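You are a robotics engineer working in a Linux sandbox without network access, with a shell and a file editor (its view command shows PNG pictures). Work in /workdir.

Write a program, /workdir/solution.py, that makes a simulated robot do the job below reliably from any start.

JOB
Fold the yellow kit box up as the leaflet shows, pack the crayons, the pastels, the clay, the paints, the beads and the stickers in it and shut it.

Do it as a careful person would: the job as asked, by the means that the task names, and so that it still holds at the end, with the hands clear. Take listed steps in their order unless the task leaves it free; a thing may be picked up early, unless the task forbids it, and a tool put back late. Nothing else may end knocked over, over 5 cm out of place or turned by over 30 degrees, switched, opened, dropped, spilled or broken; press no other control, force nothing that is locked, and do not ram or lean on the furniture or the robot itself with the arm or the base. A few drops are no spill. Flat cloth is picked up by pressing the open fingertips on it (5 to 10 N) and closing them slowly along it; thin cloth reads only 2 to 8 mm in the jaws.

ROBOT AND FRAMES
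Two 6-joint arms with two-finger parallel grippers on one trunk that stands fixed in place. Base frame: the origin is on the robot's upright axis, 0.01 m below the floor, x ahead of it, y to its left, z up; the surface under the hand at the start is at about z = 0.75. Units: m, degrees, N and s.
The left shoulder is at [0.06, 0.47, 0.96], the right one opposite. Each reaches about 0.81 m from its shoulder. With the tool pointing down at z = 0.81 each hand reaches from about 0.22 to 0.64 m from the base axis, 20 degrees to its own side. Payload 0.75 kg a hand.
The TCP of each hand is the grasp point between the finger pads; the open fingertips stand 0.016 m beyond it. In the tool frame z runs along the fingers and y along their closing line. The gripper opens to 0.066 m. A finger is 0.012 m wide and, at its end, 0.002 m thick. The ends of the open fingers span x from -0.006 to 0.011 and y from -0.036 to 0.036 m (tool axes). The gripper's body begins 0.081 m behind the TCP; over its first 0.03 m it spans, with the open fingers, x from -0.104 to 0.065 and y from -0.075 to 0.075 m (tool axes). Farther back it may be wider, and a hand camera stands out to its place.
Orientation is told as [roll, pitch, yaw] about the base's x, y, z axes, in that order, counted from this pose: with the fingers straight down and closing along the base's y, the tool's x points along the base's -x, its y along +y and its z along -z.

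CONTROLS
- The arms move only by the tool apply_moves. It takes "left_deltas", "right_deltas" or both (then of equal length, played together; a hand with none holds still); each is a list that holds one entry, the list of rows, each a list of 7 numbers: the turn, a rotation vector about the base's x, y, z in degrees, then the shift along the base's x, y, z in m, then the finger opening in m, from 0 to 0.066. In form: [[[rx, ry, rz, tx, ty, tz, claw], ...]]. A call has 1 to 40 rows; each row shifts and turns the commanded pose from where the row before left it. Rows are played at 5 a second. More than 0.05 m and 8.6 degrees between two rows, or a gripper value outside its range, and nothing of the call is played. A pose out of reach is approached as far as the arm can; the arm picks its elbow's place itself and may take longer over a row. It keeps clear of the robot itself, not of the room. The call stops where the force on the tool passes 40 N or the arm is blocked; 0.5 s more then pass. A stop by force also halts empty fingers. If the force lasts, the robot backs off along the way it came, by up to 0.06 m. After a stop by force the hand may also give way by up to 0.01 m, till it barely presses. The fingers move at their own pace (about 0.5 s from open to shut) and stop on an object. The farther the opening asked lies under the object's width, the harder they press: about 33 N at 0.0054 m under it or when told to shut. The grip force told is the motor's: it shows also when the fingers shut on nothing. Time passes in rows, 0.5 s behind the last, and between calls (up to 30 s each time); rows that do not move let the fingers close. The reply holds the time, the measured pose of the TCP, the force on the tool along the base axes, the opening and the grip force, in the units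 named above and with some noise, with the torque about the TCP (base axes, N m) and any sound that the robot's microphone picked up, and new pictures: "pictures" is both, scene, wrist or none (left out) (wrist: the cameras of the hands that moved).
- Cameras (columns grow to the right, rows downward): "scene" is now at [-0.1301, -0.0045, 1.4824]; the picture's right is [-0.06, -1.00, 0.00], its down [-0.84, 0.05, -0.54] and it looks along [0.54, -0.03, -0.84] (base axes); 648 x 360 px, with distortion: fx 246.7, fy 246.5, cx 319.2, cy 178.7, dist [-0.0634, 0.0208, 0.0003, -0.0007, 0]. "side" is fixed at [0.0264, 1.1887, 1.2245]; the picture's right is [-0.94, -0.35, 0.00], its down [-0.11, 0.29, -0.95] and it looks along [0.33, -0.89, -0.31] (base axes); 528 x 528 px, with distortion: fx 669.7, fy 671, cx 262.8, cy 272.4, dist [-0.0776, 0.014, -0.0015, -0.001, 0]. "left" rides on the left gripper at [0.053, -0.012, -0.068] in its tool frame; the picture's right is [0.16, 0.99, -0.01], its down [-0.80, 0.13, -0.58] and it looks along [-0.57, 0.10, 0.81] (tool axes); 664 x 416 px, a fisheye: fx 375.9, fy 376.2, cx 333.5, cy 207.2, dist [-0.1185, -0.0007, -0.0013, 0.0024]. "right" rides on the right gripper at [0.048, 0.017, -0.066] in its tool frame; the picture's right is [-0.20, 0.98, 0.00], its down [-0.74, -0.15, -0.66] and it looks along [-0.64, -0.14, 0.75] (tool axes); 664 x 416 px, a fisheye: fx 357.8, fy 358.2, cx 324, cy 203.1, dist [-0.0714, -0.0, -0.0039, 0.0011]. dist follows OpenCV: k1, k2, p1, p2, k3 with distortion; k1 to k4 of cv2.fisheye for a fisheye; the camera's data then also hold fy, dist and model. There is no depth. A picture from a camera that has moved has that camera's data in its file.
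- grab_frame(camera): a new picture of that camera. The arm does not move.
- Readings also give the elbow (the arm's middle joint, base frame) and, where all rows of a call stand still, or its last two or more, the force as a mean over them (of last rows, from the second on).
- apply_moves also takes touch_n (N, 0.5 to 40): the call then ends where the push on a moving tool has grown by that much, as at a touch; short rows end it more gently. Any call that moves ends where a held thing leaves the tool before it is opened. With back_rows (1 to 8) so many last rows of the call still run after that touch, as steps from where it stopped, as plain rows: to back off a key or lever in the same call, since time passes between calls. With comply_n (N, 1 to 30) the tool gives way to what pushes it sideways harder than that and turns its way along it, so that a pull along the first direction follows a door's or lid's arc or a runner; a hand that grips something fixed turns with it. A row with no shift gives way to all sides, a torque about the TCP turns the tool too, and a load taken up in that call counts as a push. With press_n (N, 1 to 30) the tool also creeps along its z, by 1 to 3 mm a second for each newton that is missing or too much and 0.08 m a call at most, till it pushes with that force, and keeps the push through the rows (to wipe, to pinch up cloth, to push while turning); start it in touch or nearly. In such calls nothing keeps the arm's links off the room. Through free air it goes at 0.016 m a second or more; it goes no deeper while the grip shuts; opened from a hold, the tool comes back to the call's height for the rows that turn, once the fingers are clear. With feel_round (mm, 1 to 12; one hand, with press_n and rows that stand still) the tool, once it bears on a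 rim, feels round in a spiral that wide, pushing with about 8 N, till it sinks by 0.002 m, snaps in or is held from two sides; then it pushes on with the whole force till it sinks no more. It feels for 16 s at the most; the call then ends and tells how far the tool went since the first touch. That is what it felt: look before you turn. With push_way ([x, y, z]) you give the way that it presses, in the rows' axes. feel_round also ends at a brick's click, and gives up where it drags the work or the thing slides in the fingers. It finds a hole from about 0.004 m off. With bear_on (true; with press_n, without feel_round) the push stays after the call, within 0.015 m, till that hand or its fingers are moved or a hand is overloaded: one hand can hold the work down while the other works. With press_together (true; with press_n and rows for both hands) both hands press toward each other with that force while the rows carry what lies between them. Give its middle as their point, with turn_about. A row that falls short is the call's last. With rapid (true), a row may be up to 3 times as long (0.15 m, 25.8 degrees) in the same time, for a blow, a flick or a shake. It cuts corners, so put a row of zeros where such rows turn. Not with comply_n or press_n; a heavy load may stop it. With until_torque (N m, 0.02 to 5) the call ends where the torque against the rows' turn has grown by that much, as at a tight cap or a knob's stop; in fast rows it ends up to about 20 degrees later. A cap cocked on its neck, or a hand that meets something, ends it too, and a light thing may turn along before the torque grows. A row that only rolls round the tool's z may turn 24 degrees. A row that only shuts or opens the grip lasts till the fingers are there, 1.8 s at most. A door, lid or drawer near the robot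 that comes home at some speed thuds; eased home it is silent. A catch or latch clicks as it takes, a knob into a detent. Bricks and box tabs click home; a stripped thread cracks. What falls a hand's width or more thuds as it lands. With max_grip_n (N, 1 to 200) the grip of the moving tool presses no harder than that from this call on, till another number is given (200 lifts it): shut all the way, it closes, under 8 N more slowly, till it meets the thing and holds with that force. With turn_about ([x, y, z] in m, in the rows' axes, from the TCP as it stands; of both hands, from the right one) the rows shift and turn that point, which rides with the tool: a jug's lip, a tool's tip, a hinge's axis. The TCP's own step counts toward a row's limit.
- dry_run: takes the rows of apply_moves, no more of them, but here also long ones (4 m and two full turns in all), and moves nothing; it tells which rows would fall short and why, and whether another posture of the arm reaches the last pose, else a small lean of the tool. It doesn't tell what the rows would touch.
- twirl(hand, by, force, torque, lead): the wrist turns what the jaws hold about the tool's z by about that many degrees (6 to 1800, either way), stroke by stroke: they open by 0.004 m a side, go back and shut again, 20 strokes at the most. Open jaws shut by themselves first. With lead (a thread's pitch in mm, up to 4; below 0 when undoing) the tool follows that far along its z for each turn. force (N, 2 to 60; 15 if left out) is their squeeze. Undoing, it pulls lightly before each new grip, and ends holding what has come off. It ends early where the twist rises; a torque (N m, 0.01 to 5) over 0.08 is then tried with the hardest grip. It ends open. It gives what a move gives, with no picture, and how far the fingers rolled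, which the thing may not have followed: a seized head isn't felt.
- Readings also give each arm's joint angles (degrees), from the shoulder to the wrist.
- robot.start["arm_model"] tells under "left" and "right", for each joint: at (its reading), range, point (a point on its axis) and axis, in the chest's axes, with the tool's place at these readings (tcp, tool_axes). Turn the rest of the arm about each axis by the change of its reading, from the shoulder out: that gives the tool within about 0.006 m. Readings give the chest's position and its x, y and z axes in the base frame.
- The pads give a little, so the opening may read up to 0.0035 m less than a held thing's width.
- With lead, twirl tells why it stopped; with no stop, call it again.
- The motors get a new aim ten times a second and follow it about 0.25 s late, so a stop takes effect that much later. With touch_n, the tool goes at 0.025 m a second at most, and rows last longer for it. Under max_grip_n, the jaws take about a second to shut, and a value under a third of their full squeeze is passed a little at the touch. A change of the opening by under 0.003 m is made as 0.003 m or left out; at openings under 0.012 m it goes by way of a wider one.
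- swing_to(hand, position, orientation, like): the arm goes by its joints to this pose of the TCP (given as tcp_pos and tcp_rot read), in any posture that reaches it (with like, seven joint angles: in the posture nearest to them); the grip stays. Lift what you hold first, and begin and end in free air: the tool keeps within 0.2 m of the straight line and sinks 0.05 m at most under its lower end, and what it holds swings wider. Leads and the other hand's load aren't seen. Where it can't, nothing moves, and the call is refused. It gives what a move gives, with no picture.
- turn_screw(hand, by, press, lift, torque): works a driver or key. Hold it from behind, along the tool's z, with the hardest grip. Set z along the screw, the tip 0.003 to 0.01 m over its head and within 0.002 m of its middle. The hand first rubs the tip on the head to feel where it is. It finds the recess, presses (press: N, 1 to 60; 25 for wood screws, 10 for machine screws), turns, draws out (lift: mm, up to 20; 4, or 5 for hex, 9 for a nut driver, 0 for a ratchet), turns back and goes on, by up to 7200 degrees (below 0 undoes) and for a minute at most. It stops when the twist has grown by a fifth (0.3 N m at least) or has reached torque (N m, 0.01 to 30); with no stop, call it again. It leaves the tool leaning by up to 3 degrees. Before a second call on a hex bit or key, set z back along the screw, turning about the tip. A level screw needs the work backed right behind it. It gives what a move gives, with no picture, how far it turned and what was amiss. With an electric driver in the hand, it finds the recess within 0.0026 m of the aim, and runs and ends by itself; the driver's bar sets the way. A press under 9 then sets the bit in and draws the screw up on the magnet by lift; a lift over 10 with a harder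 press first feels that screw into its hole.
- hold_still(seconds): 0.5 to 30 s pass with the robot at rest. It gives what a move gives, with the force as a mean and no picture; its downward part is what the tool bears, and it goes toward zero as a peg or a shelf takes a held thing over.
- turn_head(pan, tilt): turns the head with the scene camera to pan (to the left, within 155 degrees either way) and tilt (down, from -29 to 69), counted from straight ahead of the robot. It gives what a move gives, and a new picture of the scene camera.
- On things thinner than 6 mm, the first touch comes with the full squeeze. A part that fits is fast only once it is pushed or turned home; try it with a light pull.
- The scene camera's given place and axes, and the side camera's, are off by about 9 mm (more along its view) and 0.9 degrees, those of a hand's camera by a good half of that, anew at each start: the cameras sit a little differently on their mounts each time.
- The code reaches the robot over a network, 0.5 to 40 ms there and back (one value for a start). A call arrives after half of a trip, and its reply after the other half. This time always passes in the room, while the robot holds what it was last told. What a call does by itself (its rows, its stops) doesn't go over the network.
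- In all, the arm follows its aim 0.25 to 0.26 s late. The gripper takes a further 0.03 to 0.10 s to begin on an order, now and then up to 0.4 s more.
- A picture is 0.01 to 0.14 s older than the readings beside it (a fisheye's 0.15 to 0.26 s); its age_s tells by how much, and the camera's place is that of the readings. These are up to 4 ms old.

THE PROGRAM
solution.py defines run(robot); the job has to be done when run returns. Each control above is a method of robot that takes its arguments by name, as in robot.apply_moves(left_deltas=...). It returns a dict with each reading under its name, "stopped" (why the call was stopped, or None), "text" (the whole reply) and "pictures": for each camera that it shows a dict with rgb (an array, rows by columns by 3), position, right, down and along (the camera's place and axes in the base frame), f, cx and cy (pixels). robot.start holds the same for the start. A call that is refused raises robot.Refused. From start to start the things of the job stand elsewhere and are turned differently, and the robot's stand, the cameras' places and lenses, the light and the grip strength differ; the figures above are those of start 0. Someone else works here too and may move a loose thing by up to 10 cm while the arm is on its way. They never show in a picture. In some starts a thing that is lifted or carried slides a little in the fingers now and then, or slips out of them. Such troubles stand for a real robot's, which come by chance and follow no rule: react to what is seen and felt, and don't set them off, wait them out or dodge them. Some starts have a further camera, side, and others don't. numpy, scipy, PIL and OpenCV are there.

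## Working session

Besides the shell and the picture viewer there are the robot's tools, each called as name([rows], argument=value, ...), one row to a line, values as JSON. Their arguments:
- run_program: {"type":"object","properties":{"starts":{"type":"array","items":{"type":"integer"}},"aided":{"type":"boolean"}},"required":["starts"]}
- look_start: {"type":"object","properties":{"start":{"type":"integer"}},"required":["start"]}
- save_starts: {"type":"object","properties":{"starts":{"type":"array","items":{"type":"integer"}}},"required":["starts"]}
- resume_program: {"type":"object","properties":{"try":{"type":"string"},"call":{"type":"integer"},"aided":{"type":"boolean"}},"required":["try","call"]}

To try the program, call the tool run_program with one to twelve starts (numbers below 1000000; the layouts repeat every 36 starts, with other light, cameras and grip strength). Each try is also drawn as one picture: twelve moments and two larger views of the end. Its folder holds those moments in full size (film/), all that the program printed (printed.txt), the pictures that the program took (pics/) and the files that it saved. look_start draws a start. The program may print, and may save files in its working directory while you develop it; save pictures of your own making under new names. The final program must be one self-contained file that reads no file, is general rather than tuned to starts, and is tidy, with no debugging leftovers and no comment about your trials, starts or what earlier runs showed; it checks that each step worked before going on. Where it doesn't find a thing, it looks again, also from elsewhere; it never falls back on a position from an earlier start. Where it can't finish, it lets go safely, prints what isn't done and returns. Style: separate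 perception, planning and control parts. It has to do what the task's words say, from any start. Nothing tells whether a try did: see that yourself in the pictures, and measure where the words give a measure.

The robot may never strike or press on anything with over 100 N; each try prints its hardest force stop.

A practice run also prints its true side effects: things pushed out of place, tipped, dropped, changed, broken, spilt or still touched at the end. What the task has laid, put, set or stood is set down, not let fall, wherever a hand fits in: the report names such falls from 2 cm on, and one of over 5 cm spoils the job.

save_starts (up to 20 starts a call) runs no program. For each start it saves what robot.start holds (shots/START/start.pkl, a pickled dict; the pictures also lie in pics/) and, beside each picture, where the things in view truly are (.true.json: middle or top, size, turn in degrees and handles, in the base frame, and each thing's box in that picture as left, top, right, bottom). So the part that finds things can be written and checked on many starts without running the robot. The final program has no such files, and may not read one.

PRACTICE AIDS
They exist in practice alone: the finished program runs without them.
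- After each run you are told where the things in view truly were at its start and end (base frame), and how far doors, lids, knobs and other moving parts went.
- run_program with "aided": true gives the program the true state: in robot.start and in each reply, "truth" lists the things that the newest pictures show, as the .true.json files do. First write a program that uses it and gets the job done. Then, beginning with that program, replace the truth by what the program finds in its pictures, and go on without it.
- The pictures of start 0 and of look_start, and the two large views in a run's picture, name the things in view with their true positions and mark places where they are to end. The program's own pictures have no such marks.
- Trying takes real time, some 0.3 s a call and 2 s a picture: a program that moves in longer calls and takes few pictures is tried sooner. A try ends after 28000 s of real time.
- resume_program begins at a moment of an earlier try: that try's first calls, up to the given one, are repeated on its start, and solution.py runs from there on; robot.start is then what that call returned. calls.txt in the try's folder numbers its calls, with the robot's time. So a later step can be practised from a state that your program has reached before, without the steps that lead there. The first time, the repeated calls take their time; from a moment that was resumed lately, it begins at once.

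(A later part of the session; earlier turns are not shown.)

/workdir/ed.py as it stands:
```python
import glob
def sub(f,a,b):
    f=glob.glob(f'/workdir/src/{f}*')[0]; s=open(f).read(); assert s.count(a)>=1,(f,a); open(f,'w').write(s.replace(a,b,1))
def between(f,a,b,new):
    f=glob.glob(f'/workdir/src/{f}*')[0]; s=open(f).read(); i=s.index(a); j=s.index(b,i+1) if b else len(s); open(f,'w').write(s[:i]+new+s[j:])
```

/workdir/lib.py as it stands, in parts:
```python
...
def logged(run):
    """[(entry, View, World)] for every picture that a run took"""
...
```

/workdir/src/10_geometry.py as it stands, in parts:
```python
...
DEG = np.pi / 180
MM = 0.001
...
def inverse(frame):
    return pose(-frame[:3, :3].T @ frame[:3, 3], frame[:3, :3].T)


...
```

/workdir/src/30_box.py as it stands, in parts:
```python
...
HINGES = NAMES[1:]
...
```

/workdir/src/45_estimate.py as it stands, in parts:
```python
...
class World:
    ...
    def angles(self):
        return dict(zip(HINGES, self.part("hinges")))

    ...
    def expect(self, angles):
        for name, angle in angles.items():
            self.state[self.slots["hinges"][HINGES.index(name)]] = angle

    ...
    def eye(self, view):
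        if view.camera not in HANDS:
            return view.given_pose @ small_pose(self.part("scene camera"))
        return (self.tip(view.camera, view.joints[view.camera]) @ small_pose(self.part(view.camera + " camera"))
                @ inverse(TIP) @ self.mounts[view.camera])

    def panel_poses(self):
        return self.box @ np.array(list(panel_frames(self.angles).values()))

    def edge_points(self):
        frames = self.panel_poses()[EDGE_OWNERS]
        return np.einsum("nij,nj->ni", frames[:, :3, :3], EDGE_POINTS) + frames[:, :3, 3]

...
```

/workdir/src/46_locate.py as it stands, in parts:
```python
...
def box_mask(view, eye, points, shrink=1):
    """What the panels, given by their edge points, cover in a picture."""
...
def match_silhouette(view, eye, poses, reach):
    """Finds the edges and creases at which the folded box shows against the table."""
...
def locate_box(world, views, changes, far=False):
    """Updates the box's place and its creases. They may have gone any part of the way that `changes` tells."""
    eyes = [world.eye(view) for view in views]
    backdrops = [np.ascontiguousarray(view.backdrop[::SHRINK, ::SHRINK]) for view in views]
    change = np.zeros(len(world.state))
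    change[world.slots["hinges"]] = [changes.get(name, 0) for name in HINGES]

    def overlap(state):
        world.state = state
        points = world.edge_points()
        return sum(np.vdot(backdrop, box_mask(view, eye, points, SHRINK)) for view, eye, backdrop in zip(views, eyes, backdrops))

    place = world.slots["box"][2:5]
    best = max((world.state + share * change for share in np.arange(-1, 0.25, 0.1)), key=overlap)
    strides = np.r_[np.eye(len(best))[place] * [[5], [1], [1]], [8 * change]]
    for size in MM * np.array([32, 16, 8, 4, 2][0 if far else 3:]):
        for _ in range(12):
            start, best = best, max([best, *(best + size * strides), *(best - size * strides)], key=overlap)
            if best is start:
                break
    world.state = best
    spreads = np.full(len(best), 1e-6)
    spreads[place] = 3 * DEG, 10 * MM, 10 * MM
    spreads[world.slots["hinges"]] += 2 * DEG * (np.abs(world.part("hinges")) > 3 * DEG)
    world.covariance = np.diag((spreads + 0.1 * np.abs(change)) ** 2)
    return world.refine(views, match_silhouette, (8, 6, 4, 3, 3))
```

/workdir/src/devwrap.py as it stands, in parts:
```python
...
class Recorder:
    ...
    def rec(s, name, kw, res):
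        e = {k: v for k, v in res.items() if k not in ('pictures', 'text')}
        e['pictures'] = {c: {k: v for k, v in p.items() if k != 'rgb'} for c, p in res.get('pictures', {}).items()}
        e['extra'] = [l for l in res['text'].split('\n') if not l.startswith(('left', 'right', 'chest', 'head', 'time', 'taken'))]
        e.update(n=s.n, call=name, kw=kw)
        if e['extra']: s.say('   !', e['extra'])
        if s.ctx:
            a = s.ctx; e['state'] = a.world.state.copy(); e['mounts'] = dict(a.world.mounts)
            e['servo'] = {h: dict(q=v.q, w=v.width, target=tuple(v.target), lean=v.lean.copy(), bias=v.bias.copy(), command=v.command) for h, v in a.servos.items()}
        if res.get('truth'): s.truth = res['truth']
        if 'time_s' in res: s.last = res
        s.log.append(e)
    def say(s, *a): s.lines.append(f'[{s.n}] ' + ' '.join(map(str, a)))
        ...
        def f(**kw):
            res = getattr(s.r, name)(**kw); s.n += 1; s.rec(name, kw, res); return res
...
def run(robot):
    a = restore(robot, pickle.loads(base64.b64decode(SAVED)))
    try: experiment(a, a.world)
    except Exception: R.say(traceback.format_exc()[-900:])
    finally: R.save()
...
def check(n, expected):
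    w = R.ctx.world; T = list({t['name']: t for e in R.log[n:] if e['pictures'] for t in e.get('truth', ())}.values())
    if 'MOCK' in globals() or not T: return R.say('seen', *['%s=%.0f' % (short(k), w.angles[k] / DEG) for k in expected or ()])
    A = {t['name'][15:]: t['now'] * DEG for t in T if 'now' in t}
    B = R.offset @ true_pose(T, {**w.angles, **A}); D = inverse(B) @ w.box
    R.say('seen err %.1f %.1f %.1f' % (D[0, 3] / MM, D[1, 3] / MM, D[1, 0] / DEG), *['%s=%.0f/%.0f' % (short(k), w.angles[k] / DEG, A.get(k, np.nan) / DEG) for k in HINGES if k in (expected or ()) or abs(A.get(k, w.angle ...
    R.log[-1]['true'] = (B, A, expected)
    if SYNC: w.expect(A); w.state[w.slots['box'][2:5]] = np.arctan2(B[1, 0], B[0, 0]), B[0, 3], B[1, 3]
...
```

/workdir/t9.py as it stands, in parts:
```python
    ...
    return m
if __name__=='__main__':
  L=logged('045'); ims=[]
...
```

run_program(starts=[0,3,4,11,21], aided=true)

```text
start 0: the program ran to its end; ended at 580 s after 233 calls; force stops 1, the hardest at 46 N; side effects: kit box right back ear is still touched; picture: runs/056_start0/film.png
truly, at the start (base frame, m): yellow kit box middle [0.501, 0.004, 0.751], turned 168.0 degrees; crayons middle [0.517, 0.389, 0.759], turned -29.0 degrees; yellow kit box inside top [0.501, 0.002, 0.753], turned 168.0 degrees; pastels middle [0.38, -0.4, 0.759], turned -83.0 degrees; clay middle [0.572, -0.48, 0.761], turned 84.0 degrees; paints middle [0.473, -0.439, 0.758], turned 89.0 degrees; beads middle [0.35, 0.239, 0.761], turned 116.0 degrees; stickers middle [0.608, 0.299, 0.758], turned -93.0 degrees; yellow kit box right front ear middle [0.407, 0.144, 0.751], turned to -0.0 degrees (shut 90.0, open 0.0); yellow kit box right side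 middle [0.382, 0.029, 0.751], turned to 0.0 degrees (shut 90.0, open 0.0); yellow kit box right lid wing middle [0.344, -0.199, 0.751], turned to 0.0 degrees (shut 90.0, open 0.0); yellow kit box right back ear middle [0.358, -0.085, 0.751], turned to 0.0 degrees (shut 90.0, open 0.0); yellow kit box lid middle [0.453, -0.22, 0.751], turned to 0.0 degrees (shut 90.0, open 0.0); yellow kit box back wall middle [0.477, -0.111, 0.751], turned to -0.0 degrees (shut 90.0, open 0.0); yellow kit box front wall middle [0.526, 0.118, 0.751], turned to -0.0 degrees (shut 90.0, open 0.0); yellow kit box wall top middle [0.532, 0.145, 0.751], turned to -0.0 degrees (shut 90.0, open 0.0)
truly, at the end (base frame, m): yellow kit box middle [0.47, 0.084, 0.758], turned 154.0 degrees; crayons middle [0.517, 0.389, 0.759], turned -29.0 degrees; yellow kit box inside top [0.469, 0.083, 0.759], turned 154.0 degrees; pastels middle [0.38, -0.4, 0.759], turned -83.0 degrees; clay middle [0.572, -0.48, 0.761], turned 84.0 degrees; paints middle [0.473, -0.439, 0.758], turned 89.0 degrees; beads middle [0.347, 0.244, 0.761], turned 116.0 degrees; stickers middle [0.608, 0.299, 0.758], turned -93.0 degrees; yellow kit box right back ear middle [0.328, 0.023, 0.774], turned to -8.8 degrees (shut 90.0, open 0.0); yellow kit box left side middle [0.556, 0.04, 0.783], turned to 88.8 degrees (shut 90.0, open 0.0); yellow kit box inner wall middle [0.506, 0.159, 0.791], turned to 100.1 degrees (shut 90.0, open 0.0); yellow kit box left front ear middle [0.569, 0.132, 0.79], turned to 89.6 degrees (shut 90.0, open 0.0); yellow kit box front wall middle [0.509, 0.165, 0.79], turned to 89.5 degrees (shut 90.0, open 0.0); yellow kit box wall top middle [0.507, 0.16, 0.815], turned to 78.9 degrees (shut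 90.0, open 0.0); yellow kit box left back ear middle [0.491, -0.03, 0.777], turned to 83.3 degrees (shut 90.0, open 0.0); yellow kit box right lid wing middle [0.268, -0.075, 0.751], turned to 0.0 degrees (shut 90.0, open 0.0)
truly, parts that move: yellow kit box right front ear turns from 90 (shut) to 0 (open) degrees: -0 at the start, -26.8 to 139.8 on the way, 89.6 at the end; yellow kit box right side turns from 90 (shut) to 0 (open) degrees: 0 at the start, 0 to 145.8 on the way, 89 at the end; yellow kit box right lid wing turns from 90 (shut) to 0 (open) degrees: 0 at the start, 0 to 0 on the way, 0 at the end; yellow kit box right back ear turns from 90 (shut) to 0 (open) degrees: 0 at the start, -26.7 to 0 on the way, -8.8 at the end; yellow kit box lid turns from 90 (shut) to 0 (open) degrees: 0 at the start, 0 to 0 on the way, 0 at the end; yellow kit box back wall turns from 90 (shut) to 0 (open) degrees: -0 at the start, -0 to -0 on the way, -0 at the end; yellow kit box front wall turns from 90 (shut) to 0 (open) degrees: -0 at the start, -0 to 92.6 on the way, 89.5 at the end; yellow kit box wall top turns from 90 (shut) to 0 (open) degrees: -0 at the start, -0 to 90.1 on the way, 78.9 at the end

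start 3: the program ran to its end; ended at 347 s after 147 calls; force stops 1, the hardest at 40 N; side effects: kit box is still touched; picture: runs/056_start3/film.png
truly, at the start (base frame, m): yellow kit box middle [0.436, -0.042, 0.743], turned -158.0 degrees; crayons middle [0.553, -0.574, 0.751], turned -6.0 degrees; yellow kit box inside top [0.437, -0.044, 0.744], turned -158.0 degrees; pastels middle [0.519, 0.263, 0.75], turned 11.0 degrees; clay middle [0.581, -0.473, 0.751], turned 167.0 degrees; paints middle [0.617, 0.191, 0.75], turned -61.0 degrees; beads middle [0.331, -0.421, 0.751], turned 158.0 degrees; stickers middle [0.401, 0.407, 0.749], turned -26.0 degrees; yellow kit box front wall middle [0.394, 0.066, 0.743], turned to -0.0 degrees (shut 90.0, open 0.0); yellow kit box wall top middle [0.383, 0.093, 0.743], turned to -0.0 degrees (shut 90.0, open 0.0); yellow kit box inner wall middle [0.373, 0.119, 0.743], turned to 0.0 degrees (shut 90.0, open 0.0); yellow kit box right front ear middle [0.28, 0.022, 0.743], turned to -0.0 degrees (shut 90.0, open 0.0); yellow kit box right back ear middle [0.366, -0.195, 0.743], turned to 0.0 degrees (shut 90.0, open 0.0); yellow kit box right side middle [0.323, -0.087, 0.743], turned to 0.0 degrees (shut 90.0, open 0.0); yellow kit box right lid wing middle [0.418, -0.299, 0.743], turned to 0.0 degrees (shut 90.0, open 0.0); yellow kit box back wall middle [0.479, -0.151, 0.743], turned to -0.0 degrees (shut 90.0, open 0.0)
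truly, at the end (base frame, m): yellow kit box middle [0.44, -0.04, 0.743], turned -157.0 degrees; crayons middle [0.553, -0.574, 0.751], turned -6.0 degrees; yellow kit box inside top [0.44, -0.042, 0.744], turned -157.0 degrees; pastels middle [0.519, 0.263, 0.75], turned 11.0 degrees; clay middle [0.581, -0.473, 0.751], turned 167.0 degrees; paints middle [0.617, 0.191, 0.75], turned -61.0 degrees; beads middle [0.331, -0.421, 0.751], turned 158.0 degrees; stickers middle [0.401, 0.407, 0.749], turned -26.0 degrees; yellow kit box inner wall middle [0.373, 0.118, 0.753], turned to 0.9 degrees (shut 90.0, open 0.0); yellow kit box wall top middle [0.383, 0.094, 0.744], turned to 19.1 degrees (shut 90.0, open 0.0); yellow kit box back wall middle [0.485, -0.148, 0.743], turned to -0.0 degrees (shut 90.0, open 0.0); yellow kit box front wall middle [0.394, 0.068, 0.743], turned to 0.0 degrees (shut 90.0, open 0.0); yellow kit box left front ear middle [0.47, 0.075, 0.773], turned to 78.7 degrees (shut 90.0, open 0.0); yellow kit box right front ear middle [0.337, 0.019, 0.772], turned to 77.8 degrees (shut 90.0, open 0.0); yellow kit box right back ear middle [0.387, -0.188, 0.767], turned to -12.5 degrees (shut 90.0, open 0.0); yellow kit box right side middle [0.348, -0.079, 0.768], turned to 81.8 degrees (shut 90.0, open 0.0)
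truly, parts that move: yellow kit box front wall turns from 90 (shut) to 0 (open) degrees: -0 at the start, -0 to 11.3 on the way, 0 at the end; yellow kit box wall top turns from 90 (shut) to 0 (open) degrees: -0 at the start, -0.1 to 30.2 on the way, 19.1 at the end; yellow kit box inner wall turns from 90 (shut) to 0 (open) degrees: 0 at the start, -1.4 to 11.1 on the way, 0.9 at the end; yellow kit box right front ear turns from 90 (shut) to 0 (open) degrees: -0 at the start, -27.9 to 133.2 on the way, 77.8 at the end; yellow kit box right back ear turns from 90 (shut) to 0 (open) degrees: 0 at the start, -27.9 to 0 on the way, -12.5 at the end; yellow kit box right side turns from 90 (shut) to 0 (open) degrees: 0 at the start, 0 to 146.8 on the way, 81.8 at the end; yellow kit box right lid wing turns from 90 (shut) to 0 (open) degrees: 0 at the start, 0 to 0 on the way, 0 at the end; yellow kit box back wall turns from 90 (shut) to 0 (open) degrees: -0 at the start, -0 to -0 on the way, -0 at the end

start 4: the program ran to its end; ended at 194 s after 81 calls; force stops 1, the hardest at 40 N; side effects: kit box is still touched; picture: runs/056_start4/film.png
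truly, at the start (base frame, m): yellow kit box middle [0.296, -0.051, 0.735], turned -151.0 degrees; crayons middle [0.324, 0.395, 0.742], turned 34.0 degrees; yellow kit box inside top [0.297, -0.052, 0.736], turned -151.0 degrees; pastels middle [0.637, -0.304, 0.743], turned -82.0 degrees; clay middle [0.279, 0.207, 0.743], turned -84.0 degrees; paints middle [0.25, -0.437, 0.742], turned 141.0 degrees; beads middle [0.424, 0.338, 0.744], turned -88.0 degrees; stickers middle [0.317, -0.549, 0.742], turned -4.0 degrees; yellow kit box left front ear middle [0.345, 0.111, 0.735], turned to -0.0 degrees (shut 90.0, open 0.0); yellow kit box left side middle [0.402, 0.008, 0.735], turned to 0.0 degrees (shut 90.0, open 0.0); yellow kit box front wall middle [0.239, 0.051, 0.735], turned to -0.0 degrees (shut 90.0, open 0.0); yellow kit box wall top middle [0.225, 0.076, 0.735], turned to -0.0 degrees (shut 90.0, open 0.0); yellow kit box inner wall middle [0.212, 0.101, 0.735], turned to 0.0 degrees (shut 90.0, open 0.0); yellow kit box back wall middle [0.353, -0.153, 0.735], turned to -0.0 degrees (shut 90.0, open 0.0); yellow kit box lid middle [0.407, -0.25, 0.735], turned to 0.0 degrees (shut 90.0, open 0.0); yellow kit box left back ear middle [0.458, -0.093, 0.735], turned to 0.0 degrees (shut 90.0, open 0.0)
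truly, at the end (base frame, m): yellow kit box middle [0.343, -0.05, 0.735], turned -150.0 degrees; crayons middle [0.324, 0.395, 0.742], turned 34.0 degrees; yellow kit box inside top [0.344, -0.052, 0.736], turned -150.0 degrees; pastels middle [0.637, -0.304, 0.743], turned -82.0 degrees; clay middle [0.279, 0.207, 0.743], turned -84.0 degrees; paints middle [0.25, -0.437, 0.742], turned 141.0 degrees; beads middle [0.424, 0.338, 0.744], turned -88.0 degrees; stickers middle [0.317, -0.549, 0.742], turned -4.0 degrees; yellow kit box right back ear middle [0.296, -0.212, 0.737], turned to 0.1 degrees (shut 90.0, open 0.0); yellow kit box right side middle [0.238, -0.111, 0.737], turned to 5.6 degrees (shut 90.0, open 0.0); yellow kit box left side middle [0.429, -0.001, 0.76], turned to 84.7 degrees (shut 90.0, open 0.0); yellow kit box back wall middle [0.401, -0.152, 0.735], turned to 0.0 degrees (shut 90.0, open 0.0); yellow kit box front wall middle [0.285, 0.051, 0.735], turned to 0.1 degrees (shut 90.0, open 0.0); yellow kit box left back ear middle [0.491, -0.099, 0.759], turned to -9.9 degrees (shut 90.0, open 0.0); yellow kit box right lid wing middle [0.362, -0.307, 0.735], turned to 0.0 degrees (shut 90.0, open 0.0); yellow kit box wall top middle [0.27, 0.075, 0.735], turned to -0.0 degrees (shut 90.0, open 0.0)
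truly, parts that move: yellow kit box left front ear turns from 90 (shut) to 0 (open) degrees: -0 at the start, -25.2 to -0 on the way, -9.9 at the end; yellow kit box left side turns from 90 (shut) to 0 (open) degrees: 0 at the start, 0 to 145.3 on the way, 84.7 at the end; yellow kit box front wall turns from 90 (shut) to 0 (open) degrees: -0 at the start, -0 to 0.2 on the way, 0.1 at the end; yellow kit box wall top turns from 90 (shut) to 0 (open) degrees: -0 at the start, -0 to -0 on the way, -0 at the end; yellow kit box inner wall turns from 90 (shut) to 0 (open) degrees: 0 at the start, 0 to 0 on the way, -0 at the end; yellow kit box back wall turns from 90 (shut) to 0 (open) degrees: -0 at the start, -0.1 to 0.1 on the way, 0 at the end; yellow kit box lid turns from 90 (shut) to 0 (open) degrees: 0 at the start, 0 to 0.1 on the way, 0.1 at the end; yellow kit box left back ear turns from 90 (shut) to 0 (open) degrees: 0 at the start, -25.2 to 0 on the way, -9.9 at the end

start 11: the program ran to its end; ended at 427 s after 187 calls; force stops 1, the hardest at 41 N; side effects: kit box is still touched; kit box inner is still touched; picture: runs/056_start11/film.png
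truly, at the start (base frame, m): yellow kit box middle [0.462, 0.087, 0.74], turned 138.0 degrees; crayons middle [0.295, 0.301, 0.748], turned 38.0 degrees; yellow kit box inside top [0.461, 0.085, 0.742], turned 138.0 degrees; pastels middle [0.447, -0.481, 0.748], turned -43.0 degrees; clay middle [0.304, 0.409, 0.749], turned 113.0 degrees; paints middle [0.386, 0.33, 0.747], turned 92.0 degrees; beads middle [0.459, -0.277, 0.749], turned 24.0 degrees; stickers middle [0.319, -0.374, 0.746], turned -167.0 degrees; yellow kit box lid middle [0.309, -0.083, 0.74], turned to 0.0 degrees (shut 90.0, open 0.0); yellow kit box left lid wing middle [0.39, -0.16, 0.74], turned to 0.0 degrees (shut 90.0, open 0.0); yellow kit box lid flap middle [0.238, -0.162, 0.74], turned to 0.0 degrees (shut 90.0, open 0.0); yellow kit box right side middle [0.372, 0.168, 0.74], turned to 0.0 degrees (shut 90.0, open 0.0); yellow kit box right back ear middle [0.294, 0.082, 0.74], turned to 0.0 degrees (shut 90.0, open 0.0); yellow kit box back wall middle [0.384, 0.0, 0.74], turned to -0.0 degrees (shut 90.0, open 0.0); yellow kit box left back ear middle [0.474, -0.081, 0.74], turned to 0.0 degrees (shut 90.0, open 0.0); yellow kit box right lid wing middle [0.224, -0.011, 0.74], turned to 0.0 degrees (shut 90.0, open 0.0)
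truly, at the end (base frame, m): yellow kit box middle [0.368, 0.086, 0.74], turned 159.0 degrees; crayons middle [0.295, 0.301, 0.748], turned 38.0 degrees; yellow kit box inside top [0.367, 0.085, 0.742], turned 159.0 degrees; pastels middle [0.447, -0.481, 0.748], turned -43.0 degrees; clay middle [0.304, 0.409, 0.749], turned 113.0 degrees; paints middle [0.368, 0.336, 0.747], turned 64.0 degrees; beads middle [0.459, -0.277, 0.749], turned 24.0 degrees; stickers middle [0.319, -0.374, 0.746], turned -167.0 degrees; yellow kit box inner wall middle [0.389, 0.141, 0.797], turned to 15.1 degrees (shut 90.0, open 0.0); yellow kit box back wall middle [0.325, -0.023, 0.74], turned to 0.0 degrees (shut 90.0, open 0.0); yellow kit box wall top middle [0.399, 0.166, 0.792], turned to 63.6 degrees (shut 90.0, open 0.0); yellow kit box front wall middle [0.401, 0.17, 0.765], turned to 92.7 degrees (shut 90.0, open 0.0); yellow kit box left front ear middle [0.464, 0.131, 0.769], turned to 113.1 degrees (shut 90.0, open 0.0); yellow kit box right front ear middle [0.328, 0.184, 0.769], turned to 113.7 degrees (shut 90.0, open 0.0); yellow kit box left back ear middle [0.422, -0.06, 0.764], turned to -7.5 degrees (shut 90.0, open 0.0); yellow kit box right back ear middle [0.224, 0.02, 0.764], turned to -20.1 degrees (shut 90.0, open 0.0)
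truly, parts that move: yellow kit box lid turns from 90 (shut) to 0 (open) degrees: 0 at the start, 0 to 0 on the way, 0 at the end; yellow kit box left lid wing turns from 90 (shut) to 0 (open) degrees: 0 at the start, 0 to 0.1 on the way, 0.1 at the end; yellow kit box lid flap turns from 90 (shut) to 0 (open) degrees: 0 at the start, 0 to 0 on the way, 0 at the end; yellow kit box right side turns from 90 (shut) to 0 (open) degrees: 0 at the start, 0 to 150.2 on the way, 82.8 at the end; yellow kit box right back ear turns from 90 (shut) to 0 (open) degrees: 0 at the start, -42.5 to 0 on the way, -20.1 at the end; yellow kit box back wall turns from 90 (shut) to 0 (open) degrees: -0 at the start, -0 to -0 on the way, 0 at the end; yellow kit box left back ear turns from 90 (shut) to 0 (open) degrees: 0 at the start, -21.4 to 0 on the way, -7.5 at the end; yellow kit box right lid wing turns from 90 (shut) to 0 (open) degrees: 0 at the start, 0 to 0 on the way, 0 at the end

start 21: the program ran to its end; ended at 537 s after 229 calls; force stops 1, the hardest at 48 N; side effects: kit box is still touched; kit box front is still touched; kit box inner is still touched; picture: runs/056_start21/film.png
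truly, at the start (base frame, m): yellow kit box middle [0.438, 0.023, 0.746], turned 147.0 degrees; crayons middle [0.661, 0.37, 0.753], turned -95.0 degrees; yellow kit box inside top [0.437, 0.022, 0.748], turned 147.0 degrees; pastels middle [0.543, 0.338, 0.755], turned 110.0 degrees; clay middle [0.432, 0.442, 0.756], turned 105.0 degrees; paints middle [0.347, -0.339, 0.754], turned -168.0 degrees; beads middle [0.415, -0.434, 0.756], turned 115.0 degrees; stickers middle [0.539, -0.346, 0.753], turned -148.0 degrees; yellow kit box lid middle [0.314, -0.169, 0.746], turned to 0.0 degrees (shut 90.0, open 0.0); yellow kit box back wall middle [0.374, -0.075, 0.746], turned to -0.0 degrees (shut 90.0, open 0.0); yellow kit box right side middle [0.336, 0.089, 0.746], turned to 0.0 degrees (shut 90.0, open 0.0); yellow kit box right front ear middle [0.4, 0.188, 0.746], turned to -0.0 degrees (shut 90.0, open 0.0); yellow kit box right lid wing middle [0.218, -0.111, 0.746], turned to 0.0 degrees (shut 90.0, open 0.0); yellow kit box left lid wing middle [0.406, -0.232, 0.746], turned to 0.0 degrees (shut 90.0, open 0.0); yellow kit box lid flap middle [0.256, -0.258, 0.746], turned to 0.0 degrees (shut 90.0, open 0.0); yellow kit box right back ear middle [0.273, -0.008, 0.746], turned to 0.0 degrees (shut 90.0, open 0.0)
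truly, at the end (base frame, m): yellow kit box middle [0.417, 0.066, 0.746], turned 166.0 degrees; crayons middle [0.661, 0.37, 0.753], turned -95.0 degrees; yellow kit box inside top [0.417, 0.064, 0.748], turned 166.0 degrees; pastels middle [0.543, 0.338, 0.755], turned 110.0 degrees; clay middle [0.432, 0.442, 0.756], turned 105.0 degrees; paints middle [0.347, -0.339, 0.754], turned -168.0 degrees; beads middle [0.415, -0.434, 0.756], turned 115.0 degrees; stickers middle [0.539, -0.346, 0.753], turned -148.0 degrees; yellow kit box inner wall middle [0.435, 0.136, 0.795], turned to 72.2 degrees (shut 90.0, open 0.0); yellow kit box wall top middle [0.441, 0.161, 0.799], turned to 42.8 degrees (shut 90.0, open 0.0); yellow kit box front wall middle [0.441, 0.159, 0.771], turned to 80.1 degrees (shut 90.0, open 0.0); yellow kit box back wall middle [0.388, -0.047, 0.746], turned to 0.0 degrees (shut 90.0, open 0.0); yellow kit box left front ear middle [0.502, 0.123, 0.77], turned to 113.7 degrees (shut 90.0, open 0.0); yellow kit box right front ear middle [0.373, 0.169, 0.772], turned to 88.7 degrees (shut 90.0, open 0.0); yellow kit box right back ear middle [0.287, -0.02, 0.771], turned to -16.6 degrees (shut 90.0, open 0.0); yellow kit box right side middle [0.323, 0.09, 0.772], turned to 88.0 degrees (shut 90.0, open 0.0)
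truly, parts that move: yellow kit box lid turns from 90 (shut) to 0 (open) degrees: 0 at the start, 0 to 0.1 on the way, -0 at the end; yellow kit box back wall turns from 90 (shut) to 0 (open) degrees: -0 at the start, -0.1 to 0.2 on the way, 0 at the end; yellow kit box right side turns from 90 (shut) to 0 (open) degrees: 0 at the start, 0 to 148.8 on the way, 88 at the end; yellow kit box right front ear turns from 90 (shut) to 0 (open) degrees: -0 at the start, -36.5 to 130 on the way, 88.7 at the end; yellow kit box right lid wing turns from 90 (shut) to 0 (open) degrees: 0 at the start, 0 to 0 on the way, -0 at the end; yellow kit box left lid wing turns from 90 (shut) to 0 (open) degrees: 0 at the start, 0 to 0.1 on the way, 0.1 at the end; yellow kit box lid flap turns from 90 (shut) to 0 (open) degrees: 0 at the start, 0 to 0 on the way, 0 at the end; yellow kit box right back ear turns from 90 (shut) to 0 (open) degrees: 0 at the start, -36.4 to 0 on the way, -16.6 at the end
```

```bash
cd /workdir; for d in runs/056*; do echo "## $d"; grep -v 'rise\|agree\|mark\|table' $d/say.txt | cut -c1-110 | sed 's/plan \(.........\) .*/\1/' | tr '\n' ' ' | sed 's/\[[0-9]*\] wedge/w/g; s/\[[0-9]*\] seen err/>/g'; echo; done
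```

```text
## runs/056_start0
[30] flap_fold w 0.5 in -1.2 > -0.6 -0.7 -0.1 rs=-273/85 rfe=32/-11 rbe=38/nan [58] plan dragging l 0.05 ['right side', -0.05, 0, -1] > -1.9 2.4 -0.5 [69] flap_fold w 0.1 in -1.8 > 0.9 -0.5 0.4 ls=-400/86 lfe=46/-12 lbe=55/-12 [93] ear_foldi > -3.5 1.4 0.5 ls=86/79 lfe=-284/76 [108] ear_foldi > 1.3 -1.7 0.3 rfe=-273/82 [125] front_rai w 0.4 in -0.3 > 6.9 -3.5 0.3 fw=-24/51 wt=-18/30 iw=-19/21 ls=79/86 lfe=76/84 [148] front_loc [177]    ! ['heard: click, click'] > 13.8 -4.7 0.4 fw=-71/90 wt=-158/79 iw=-197/100 rs=70/89 rfe=63/90 ls=73/89 lfe=64/90 [188] ear_foldi > -0.4 -0.2 0.5 lbe=-177/83 [204] ear_foldi > -0.4 -1.1 0.4 rbe=-40/nan [219] plan dragging l 0.05 ['right side', 0.05, 0, -1] > -0.2 -4.2 0.4 [230] ear_foldi [233]    ! ['stops so far: 1, the hardest at 46 N', 'stopped in row 2 (right hand): the force on the tool pass [233]                                                                                                            File "solution.py", line 1793, in begin     self.arms.settle(plans[0].hand)     ~~~~~~~~~~~~~~~~^^^^^^^^^^^^^^^   File "solution.py", line 1671, in settle     self.play({hand: [self.servos[hand].target] for hand in off}, rest=1)     ~~~~~~~~~^^^^^^^^^^^^^^^^^^^^^^^^^^^^^^^^^^^^^^^^^^^^^^^^^^^^^^^^^^^^   File "solution.py", line 1604, in play     self.note(self.robot.apply_moves(**lists, **options))     ~~~~~~~~~^^^^^^^^^^^^^^^^^^^^^^^^^^^^^^^^^^^^^^^^^^^^   File "solution.py", line 1586, in note     raise (Slip if "left the tool" in reply["stopped"] else Failure)(reply["stopped"]) <run_path>.Failure: stopped in row 2 (right hand): the force on the tool passed its limit at 46 N (the reading  
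## runs/056_start11
[30] flap_fold w 0.6 in -0.4 > -0.8 0.1 -0.6 rs=-270/88 rfe=32/-20 rbe=38/nan [59] flap_fold w 0.8 in -3.1 w 0.5 in -0.4 w 0.6 in 39.0 w 0.1 in 38.4 > -1.4 0.9 2.8 ls=-393/84 lfe=45/-7 lbe=54/-7 [106] ear_foldi > 0.0 0.9 1.6 rfe=-285/78 [122] plan dragging l 0.11 ['right side', -0.05, 0, -1] > -0.5 1.4 0.1 [135] ear_foldi > -1.8 -0.8 -0.6 lfe=-276/78 [150] front_rai w 1.3 in -3.0 w -0.1 in -1.1 w 0.5 in -0.8 [187]    ! ['stops so far: 1, the hardest at 41 N', 'stopped in row 36 (left hand): the force on the tool pass [187] worker)     ~~~~~~~~~^^^^^^^^^^^^^^^^   File "solution.py", line 1943, in wrapped     r = play(phase, W, *more, **kw)   File "solution.py", line 1787, in play     self.arms.move(paths, **options)     ~~~~~~~~~~~~~~^^^^^^^^^^^^^^^^^^   File "solution.py", line 1629, in move     self.play({hand: part[1:] for hand, part in rows.items()}, rest, **options)     ~~~~~~~~~^^^^^^^^^^^^^^^^^^^^^^^^^^^^^^^^^^^^^^^^^^^^^^^^^^^^^^^^^^^^^^^^^^   File "solution.py", line 1604, in play     self.note(self.robot.apply_moves(**lists, **options))     ~~~~~~~~~^^^^^^^^^^^^^^^^^^^^^^^^^^^^^^^^^^^^^^^^^^^^   File "solution.py", line 1586, in note     raise (Slip if "left the tool" in reply["stopped"] else Failure)(reply["stopped"]) <run_path>.Failure: stopped in row 36 (left hand): the force on the tool passed its limit at 41 N (the reading  
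## runs/056_start21
[30] flap_fold w 0.6 in -0.8 > -8.2 -8.4 -1.8 ls=-47/86 lfe=8/-13 lbe=4/-12 [55] flap_fold w 0.0 in 0.4 > -3.5 2.6 2.1 rs=-278/87 rfe=32/-17 rbe=38/nan [82] ear_foldi > -3.1 3.0 2.3 rfe=-286/76 [98] plan dragging l 0.06 ['right side', 0.05, 0, -1] > 0.5 1.4 0.8 [110] ear_foldi > -2.1 -0.9 0.6 lfe=-275/79 [125] front_rai w 1.0 in 0.2 w 0.7 in -0.8 w 0.1 in -0.5 w 0.6 in -0.3 > 5.6 -5.8 0.5 fw=-22/51 wt=-17/35 iw=-17/12 rfe=76/84 [181] front_loc [189]    ! ['stopped in row 10 (left hand): the held thing left the tool; the commanded pose is now the measur > 6.7 -6.0 0.3 fw=-16/52 wt=-60/56 iw=-122/55 rs=79/87 rfe=74/85 ls=80/86 lfe=74/84 [220] front_loc [229]    ! ['stops so far: 1, the hardest at 48 N', 'stopped in row 6 (left hand): the force on the tool passe [229] ^^^^^^^^^^^^^^^^^^^^^^^^^^^^^^^^^^^^^^   File "solution.py", line 1943, in wrapped     r = play(phase, W, *more, **kw)   File "solution.py", line 1787, in play     self.arms.move(paths, **options)     ~~~~~~~~~~~~~~^^^^^^^^^^^^^^^^^^   File "solution.py", line 1629, in move     self.play({hand: part[1:] for hand, part in rows.items()}, rest, **options)     ~~~~~~~~~^^^^^^^^^^^^^^^^^^^^^^^^^^^^^^^^^^^^^^^^^^^^^^^^^^^^^^^^^^^^^^^^^^   File "solution.py", line 1604, in play     self.note(self.robot.apply_moves(**lists, **options))     ~~~~~~~~~^^^^^^^^^^^^^^^^^^^^^^^^^^^^^^^^^^^^^^^^^^^^   File "solution.py", line 1586, in note     raise (Slip if "left the tool" in reply["stopped"] else Failure)(reply["stopped"]) <run_path>.Failure: stopped in row 6 (left hand): the force on the tool passed its limit at 48 N (the readings  
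## runs/056_start3
[30] flap_fold w 0.6 in 0.1 > -0.9 -2.3 -0.2 rs=-397/86 rfe=46/-12 rbe=55/-12 [55] flap_fold w 0.9 in -0.4 > -0.8 -0.3 -1.0 ls=-270/86 lfe=32/-13 lbe=38/-13 [78] ear_foldi > -1.6 1.8 -0.8 ls=86/79 lfe=-285/79 [93] ear_foldi > 0.8 -0.9 -0.0 rfe=-285/78 [109] front_rai w 0.5 in 0.8 > -1.9 0.3 -0.4 fw=5/0 wt=4/18 iw=4/-1 [133] front_rai w 2.3 in 7.1 [147]    ! ['stops so far: 1, the hardest at 40 N', 'stopped in row 8 (left hand): the force on the tool passe [147] , worker)     ~~~~~~~~~^^^^^^^^^^^^^^^   File "solution.py", line 1943, in wrapped     r = play(phase, W, *more, **kw)   File "solution.py", line 1787, in play     self.arms.move(paths, **options)     ~~~~~~~~~~~~~~^^^^^^^^^^^^^^^^^^   File "solution.py", line 1629, in move     self.play({hand: part[1:] for hand, part in rows.items()}, rest, **options)     ~~~~~~~~~^^^^^^^^^^^^^^^^^^^^^^^^^^^^^^^^^^^^^^^^^^^^^^^^^^^^^^^^^^^^^^^^^^   File "solution.py", line 1604, in play     self.note(self.robot.apply_moves(**lists, **options))     ~~~~~~~~~^^^^^^^^^^^^^^^^^^^^^^^^^^^^^^^^^^^^^^^^^^^^   File "solution.py", line 1586, in note     raise (Slip if "left the tool" in reply["stopped"] else Failure)(reply["stopped"]) <run_path>.Failure: stopped in row 8 (left hand): the force on the tool passed its limit at 40 N (the readings  
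## runs/056_start4
[30] flap_fold w 0.3 in 0.6 > -0.8 -0.8 1.6 ls=-396/85 lfe=46/-10 lbe=55/-10 [56] plan dragging l 0.15 ['left side', -0.05, 0, 1] > -2.5 -1.2 0.8 [68] flap_fold w -0.0 in 0.7 [81]    ! ['stops so far: 1, the hardest at 40 N', 'stopped in row 8 (right hand): the force on the tool passe [81]  worker)     ~~~~~~~~~^^^^^^^^^^^^^^^   File "solution.py", line 1943, in wrapped     r = play(phase, W, *more, **kw)   File "solution.py", line 1787, in play     self.arms.move(paths, **options)     ~~~~~~~~~~~~~~^^^^^^^^^^^^^^^^^^   File "solution.py", line 1629, in move     self.play({hand: part[1:] for hand, part in rows.items()}, rest, **options)     ~~~~~~~~~^^^^^^^^^^^^^^^^^^^^^^^^^^^^^^^^^^^^^^^^^^^^^^^^^^^^^^^^^^^^^^^^^^   File "solution.py", line 1604, in play     self.note(self.robot.apply_moves(**lists, **options))     ~~~~~~~~~^^^^^^^^^^^^^^^^^^^^^^^^^^^^^^^^^^^^^^^^^^^^   File "solution.py", line 1586, in note     raise (Slip if "left the tool" in reply["stopped"] else Failure)(reply["stopped"]) <run_path>.Failure: stopped in row 8 (right hand): the force on the tool passed its limit at 40 N (the reading  
```

```bash
cd /workdir && python3 - <<'E'
from ed import *
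sub('46', 'best = max((world.state + share * change for share in np.arange(-1, 0.25, 0.1)), key=overlap)', 'best = max(world.state + np.outer(np.arange(-1, 0.25, 0.1), change), key=overlap)')
sub('devwrap', "R.say(traceback.format_exc()[-900:])", "R.say('Traceback', *['%s:%d' % (f.name, f.lineno) for f in traceback.extract_tb(e.__traceback__)[-6:]], repr(e)[:150])")
sub('devwrap', "except Exception:", "except Exception as e:")
sub('devwrap', "s.say('   !', e['extra'])", "s.say('!', ' '.join(e['extra']).replace('the force on the tool passed its limit', 'FORCE').split('the hardest at')[-1][:70])")
E
cat > t12.py <<'E'
from lib import *
def surveys(pat):
    for d in sorted(glob.glob(f'runs/{pat}*')):
        L=logged(d[5:]); before=dict.fromkeys(HINGES,0.); G=[]
        for e,v,w in L:
            if v.camera=='scene': G=[]
            G.append((e,v,w))
            if 'true' in e:
                B,A,ex=e['true']; yield d[5:],G,B,A,{k:a*DEG for k,a in (ex or {}).items()},dict(before)
                before.update({k:a*DEG for k,a in (ex or {}).items()}); before.update(A)
def draw(w,v):
    im=v.rgb.astype(np.uint8).copy(); eye=w.eye(v); m=box_mask(v,eye,w.edge_points()); im[cv2.Canny(m*255,50,100)>0]=(255,0,0)
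    for p in match_silhouette(v,eye,w.panel_poses(),4)[2]: cv2.circle(im,tuple(np.round(p).astype(int)),1,(0,255,0),-1)
    return im
def err(w,B,A,ex):
    D=inverse(B)@w.box
    return '%5.1f %5.1f %5.1f '%(D[0,3]/MM,D[1,3]/MM,D[1,0]/DEG)+' '.join('%s=%.0f/%.0f'%(''.join(x[0] for x in k.split()),w.angles[k]/DEG,A[k]/DEG) for k in A if k in list(ex)[:1] or abs(A[k]-w.angles[k])>4*DEG)
if __name__=='__main__':
    ims=[]; show=[int(x) for x in sys.argv[2:]]
    for i,(d,G,B,A,ex,before) in enumerate(surveys(sys.argv[1])):
        if show and i not in show: continue
        w=G[0][2]; V=[g[1] for g in G]; w.expect(before); ch={k:a-before[k] for k,a in ex.items()}; w.expect(ex); t=time.time()
        locate_box(w,V[:1],ch,far=True); s=err(w,B,A,ex); w.expect(ex)
        n=locate_box(w,V,ch); print(i,d[9:],'%-40s|'%s[:40],err(w,B,A,ex),n,'%.1f'%(time.time()-t))
        if show: ims.append(np.hstack([cv2.resize(draw(w,V[0])[100:280,180:468],(664,416))]+[draw(w,v) for v in V[1:]]))
    if show: cv2.imwrite('v/m.png',np.vstack(ims)[...,::-1])
E
python3 t12.py 056
```

```text
0 0   1.3  -1.7   0.5 rs=103/85             |   1.2  -0.6  -0.0 rs=89/85 [0, 20, 6] 0.4
1 0   1.1  -0.4  -0.5                       |  -1.9   2.4  -0.5  [0, 9, 0] 0.3
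2 0  -0.1  -3.3  -0.7 ls=86/86              |  -3.2   0.6   0.4 ls=92/86 [4, 23, 18] 0.3
3 0  -2.8   0.4  -0.0 lfe=78/76 ls=86/79    |  -3.4   0.8   0.5 lfe=78/76 ls=86/79 [4, 15, 7] 0.3
4 0  -6.4   3.1  -0.3 rfe=-1/82 rs=84/80    |   1.3  -1.8   0.3 rfe=55/82 rs=86/80 [3, 13, 5] 0.4
5 0  -1.5  -1.3  -0.8 iw=34/21 fw=43/51 lfe=|   7.0  -5.5   0.3 iw=33/21 fw=42/51 lfe=76/84 rs=80/85 ls=79/86 [2, 13, 10] 0.4
6 0   0.3  -0.1  -0.4 wt=92/79 fw=91/90 iw=9|  -1.0  -0.8   0.2 wt=88/79 fw=89/90 iw=88/100 [2, 20, 11] 0.4
7 0   1.5  -2.1  -1.5 lbe=74/83             |  -0.4  -0.4   0.5 lbe=74/83 [4, 16, 7] 0.3
8 0   4.0  -1.7  -0.8                       |  -0.4  -1.2   0.4  [5, 20, 6] 0.3
9 0   3.9  -3.4   0.0                       |  -0.2  -4.2   0.4  [4, 20, 10] 0.3
10 11   0.6  -0.2   0.2 rfe=-8/-20 rs=69/88   |  -3.4   3.7  -1.0 rfe=-10/-20 rs=87/88 [1, 1, 7] 0.3
11 11  -3.5  -2.6   1.5 lbe=-12/-7 ls=83/84   |  -2.2  -0.3   1.4 ls=87/84 [9, 3, 15] 0.3
12 11  -5.1  -2.2   1.3 rfe=-0/78 rs=88/83    |  -0.0   0.9   1.5 rfe=62/78 rs=88/83 [10, 2, 11] 0.3
13 11   0.3  -0.4   0.3                       |  -0.4   0.2   0.0  [2, 13, 2] 0.3
14 11  -1.4  -1.3  -0.0 lfe=78/78             |  -1.8  -0.9  -0.5 lfe=76/78 ls=85/81 [2, 10, 3] 0.3
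15 21  -4.1   2.1   1.8 ls=86/86              |  -6.3   1.5   0.6 ls=95/86 [8, 5, 0] 0.3
16 21  -5.0   1.0   1.5 rfe=-9/-17 rs=77/87   |  -2.5   2.7   2.2 rfe=-10/-17 rs=83/87 [9, 4, 0] 0.3
17 21  -5.5   1.4   1.7 rfe=2/76 rs=87/83     |  -3.1   3.0   2.3 rfe=76/76 rs=87/83 [8, 2, 0] 0.4
18 21  -0.7   0.7   0.4                       |   0.5   1.4   0.8  [2, 10, 8] 0.3
19 21  -1.5  -0.5   0.4 lfe=78/79 ls=86/81    |  -2.3  -0.4   0.6 lfe=87/79 ls=86/81 [5, 7, 6] 0.3
20 21   1.0  -0.1   0.4 iw=33/12 fw=42/51 rfe=|   5.1  -4.7   0.5 iw=32/12 fw=41/51 rfe=76/84 lfe=79/84 ls=82/86 [3, 7, 6] 0.3
21 21   0.3  -1.6   0.1 wt=44/56 iw=25/55 fw=5|   0.8  -2.8   0.4 wt=44/56 iw=26/55 fw=58/52 [3, 7, 6] 0.3
22 3   1.0  -1.4   0.2 rs=103/86             |  -0.0  -1.9  -0.0 rs=88/86 [0, 5, 4] 0.3
23 3  -1.7   3.0  -0.3 ls=86/86              |   1.2   0.3  -0.7 ls=87/86 [0, 0, 1] 0.3
24 3  -0.0   0.1  -0.0 lfe=78/79 ls=86/79    |  -1.6   1.8  -0.8 lfe=75/79 ls=86/79 [0, 3, 0] 0.3
25 3   0.3  -0.1   0.0 rfe=-3/78             |   0.8  -0.9  -0.0 rfe=80/78 rs=86/82 [0, 1, 0] 0.3
26 3   0.5   0.3   0.0 iw=3/-1 fw=4/0 wt=3/18|  -1.9   0.3  -0.4 iw=4/-1 fw=5/0 wt=4/18 [0, 2, 0] 0.3
27 4  -2.7  -6.2   0.5 ls=86/85              |   0.9  -1.3   1.6 ls=85/85 [1, 4, 0] 0.3
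28 4  -0.7  -1.5   0.3                       |  -2.5  -1.2   0.8  [3, 0, 1] 0.3
```

```bash
cd /workdir && python3 t12.py 056 5 17 24 && python3 - <<'E'
import cv2
im=cv2.imread('/workdir/v/m.png'); cv2.imwrite('/workdir/v/m.png',cv2.resize(im,None,fx=.8,fy=.8,interpolation=cv2.INTER_AREA))
E
```

```text
5 0  -1.5  -1.3  -0.8 iw=34/21 fw=43/51 lfe=|   7.0  -5.5   0.3 iw=33/21 fw=42/51 lfe=76/84 rs=80/85 ls=79/86 [2, 13, 10] 0.4
17 21  -5.5   1.4   1.7 rfe=2/76 rs=87/83     |  -3.1   3.0   2.3 rfe=76/76 rs=87/83 [8, 2, 0] 0.3
24 3  -0.0   0.1  -0.0 lfe=78/79 ls=86/79    |  -1.6   1.8  -0.8 lfe=75/79 ls=86/79 [0, 3, 0] 0.3
```

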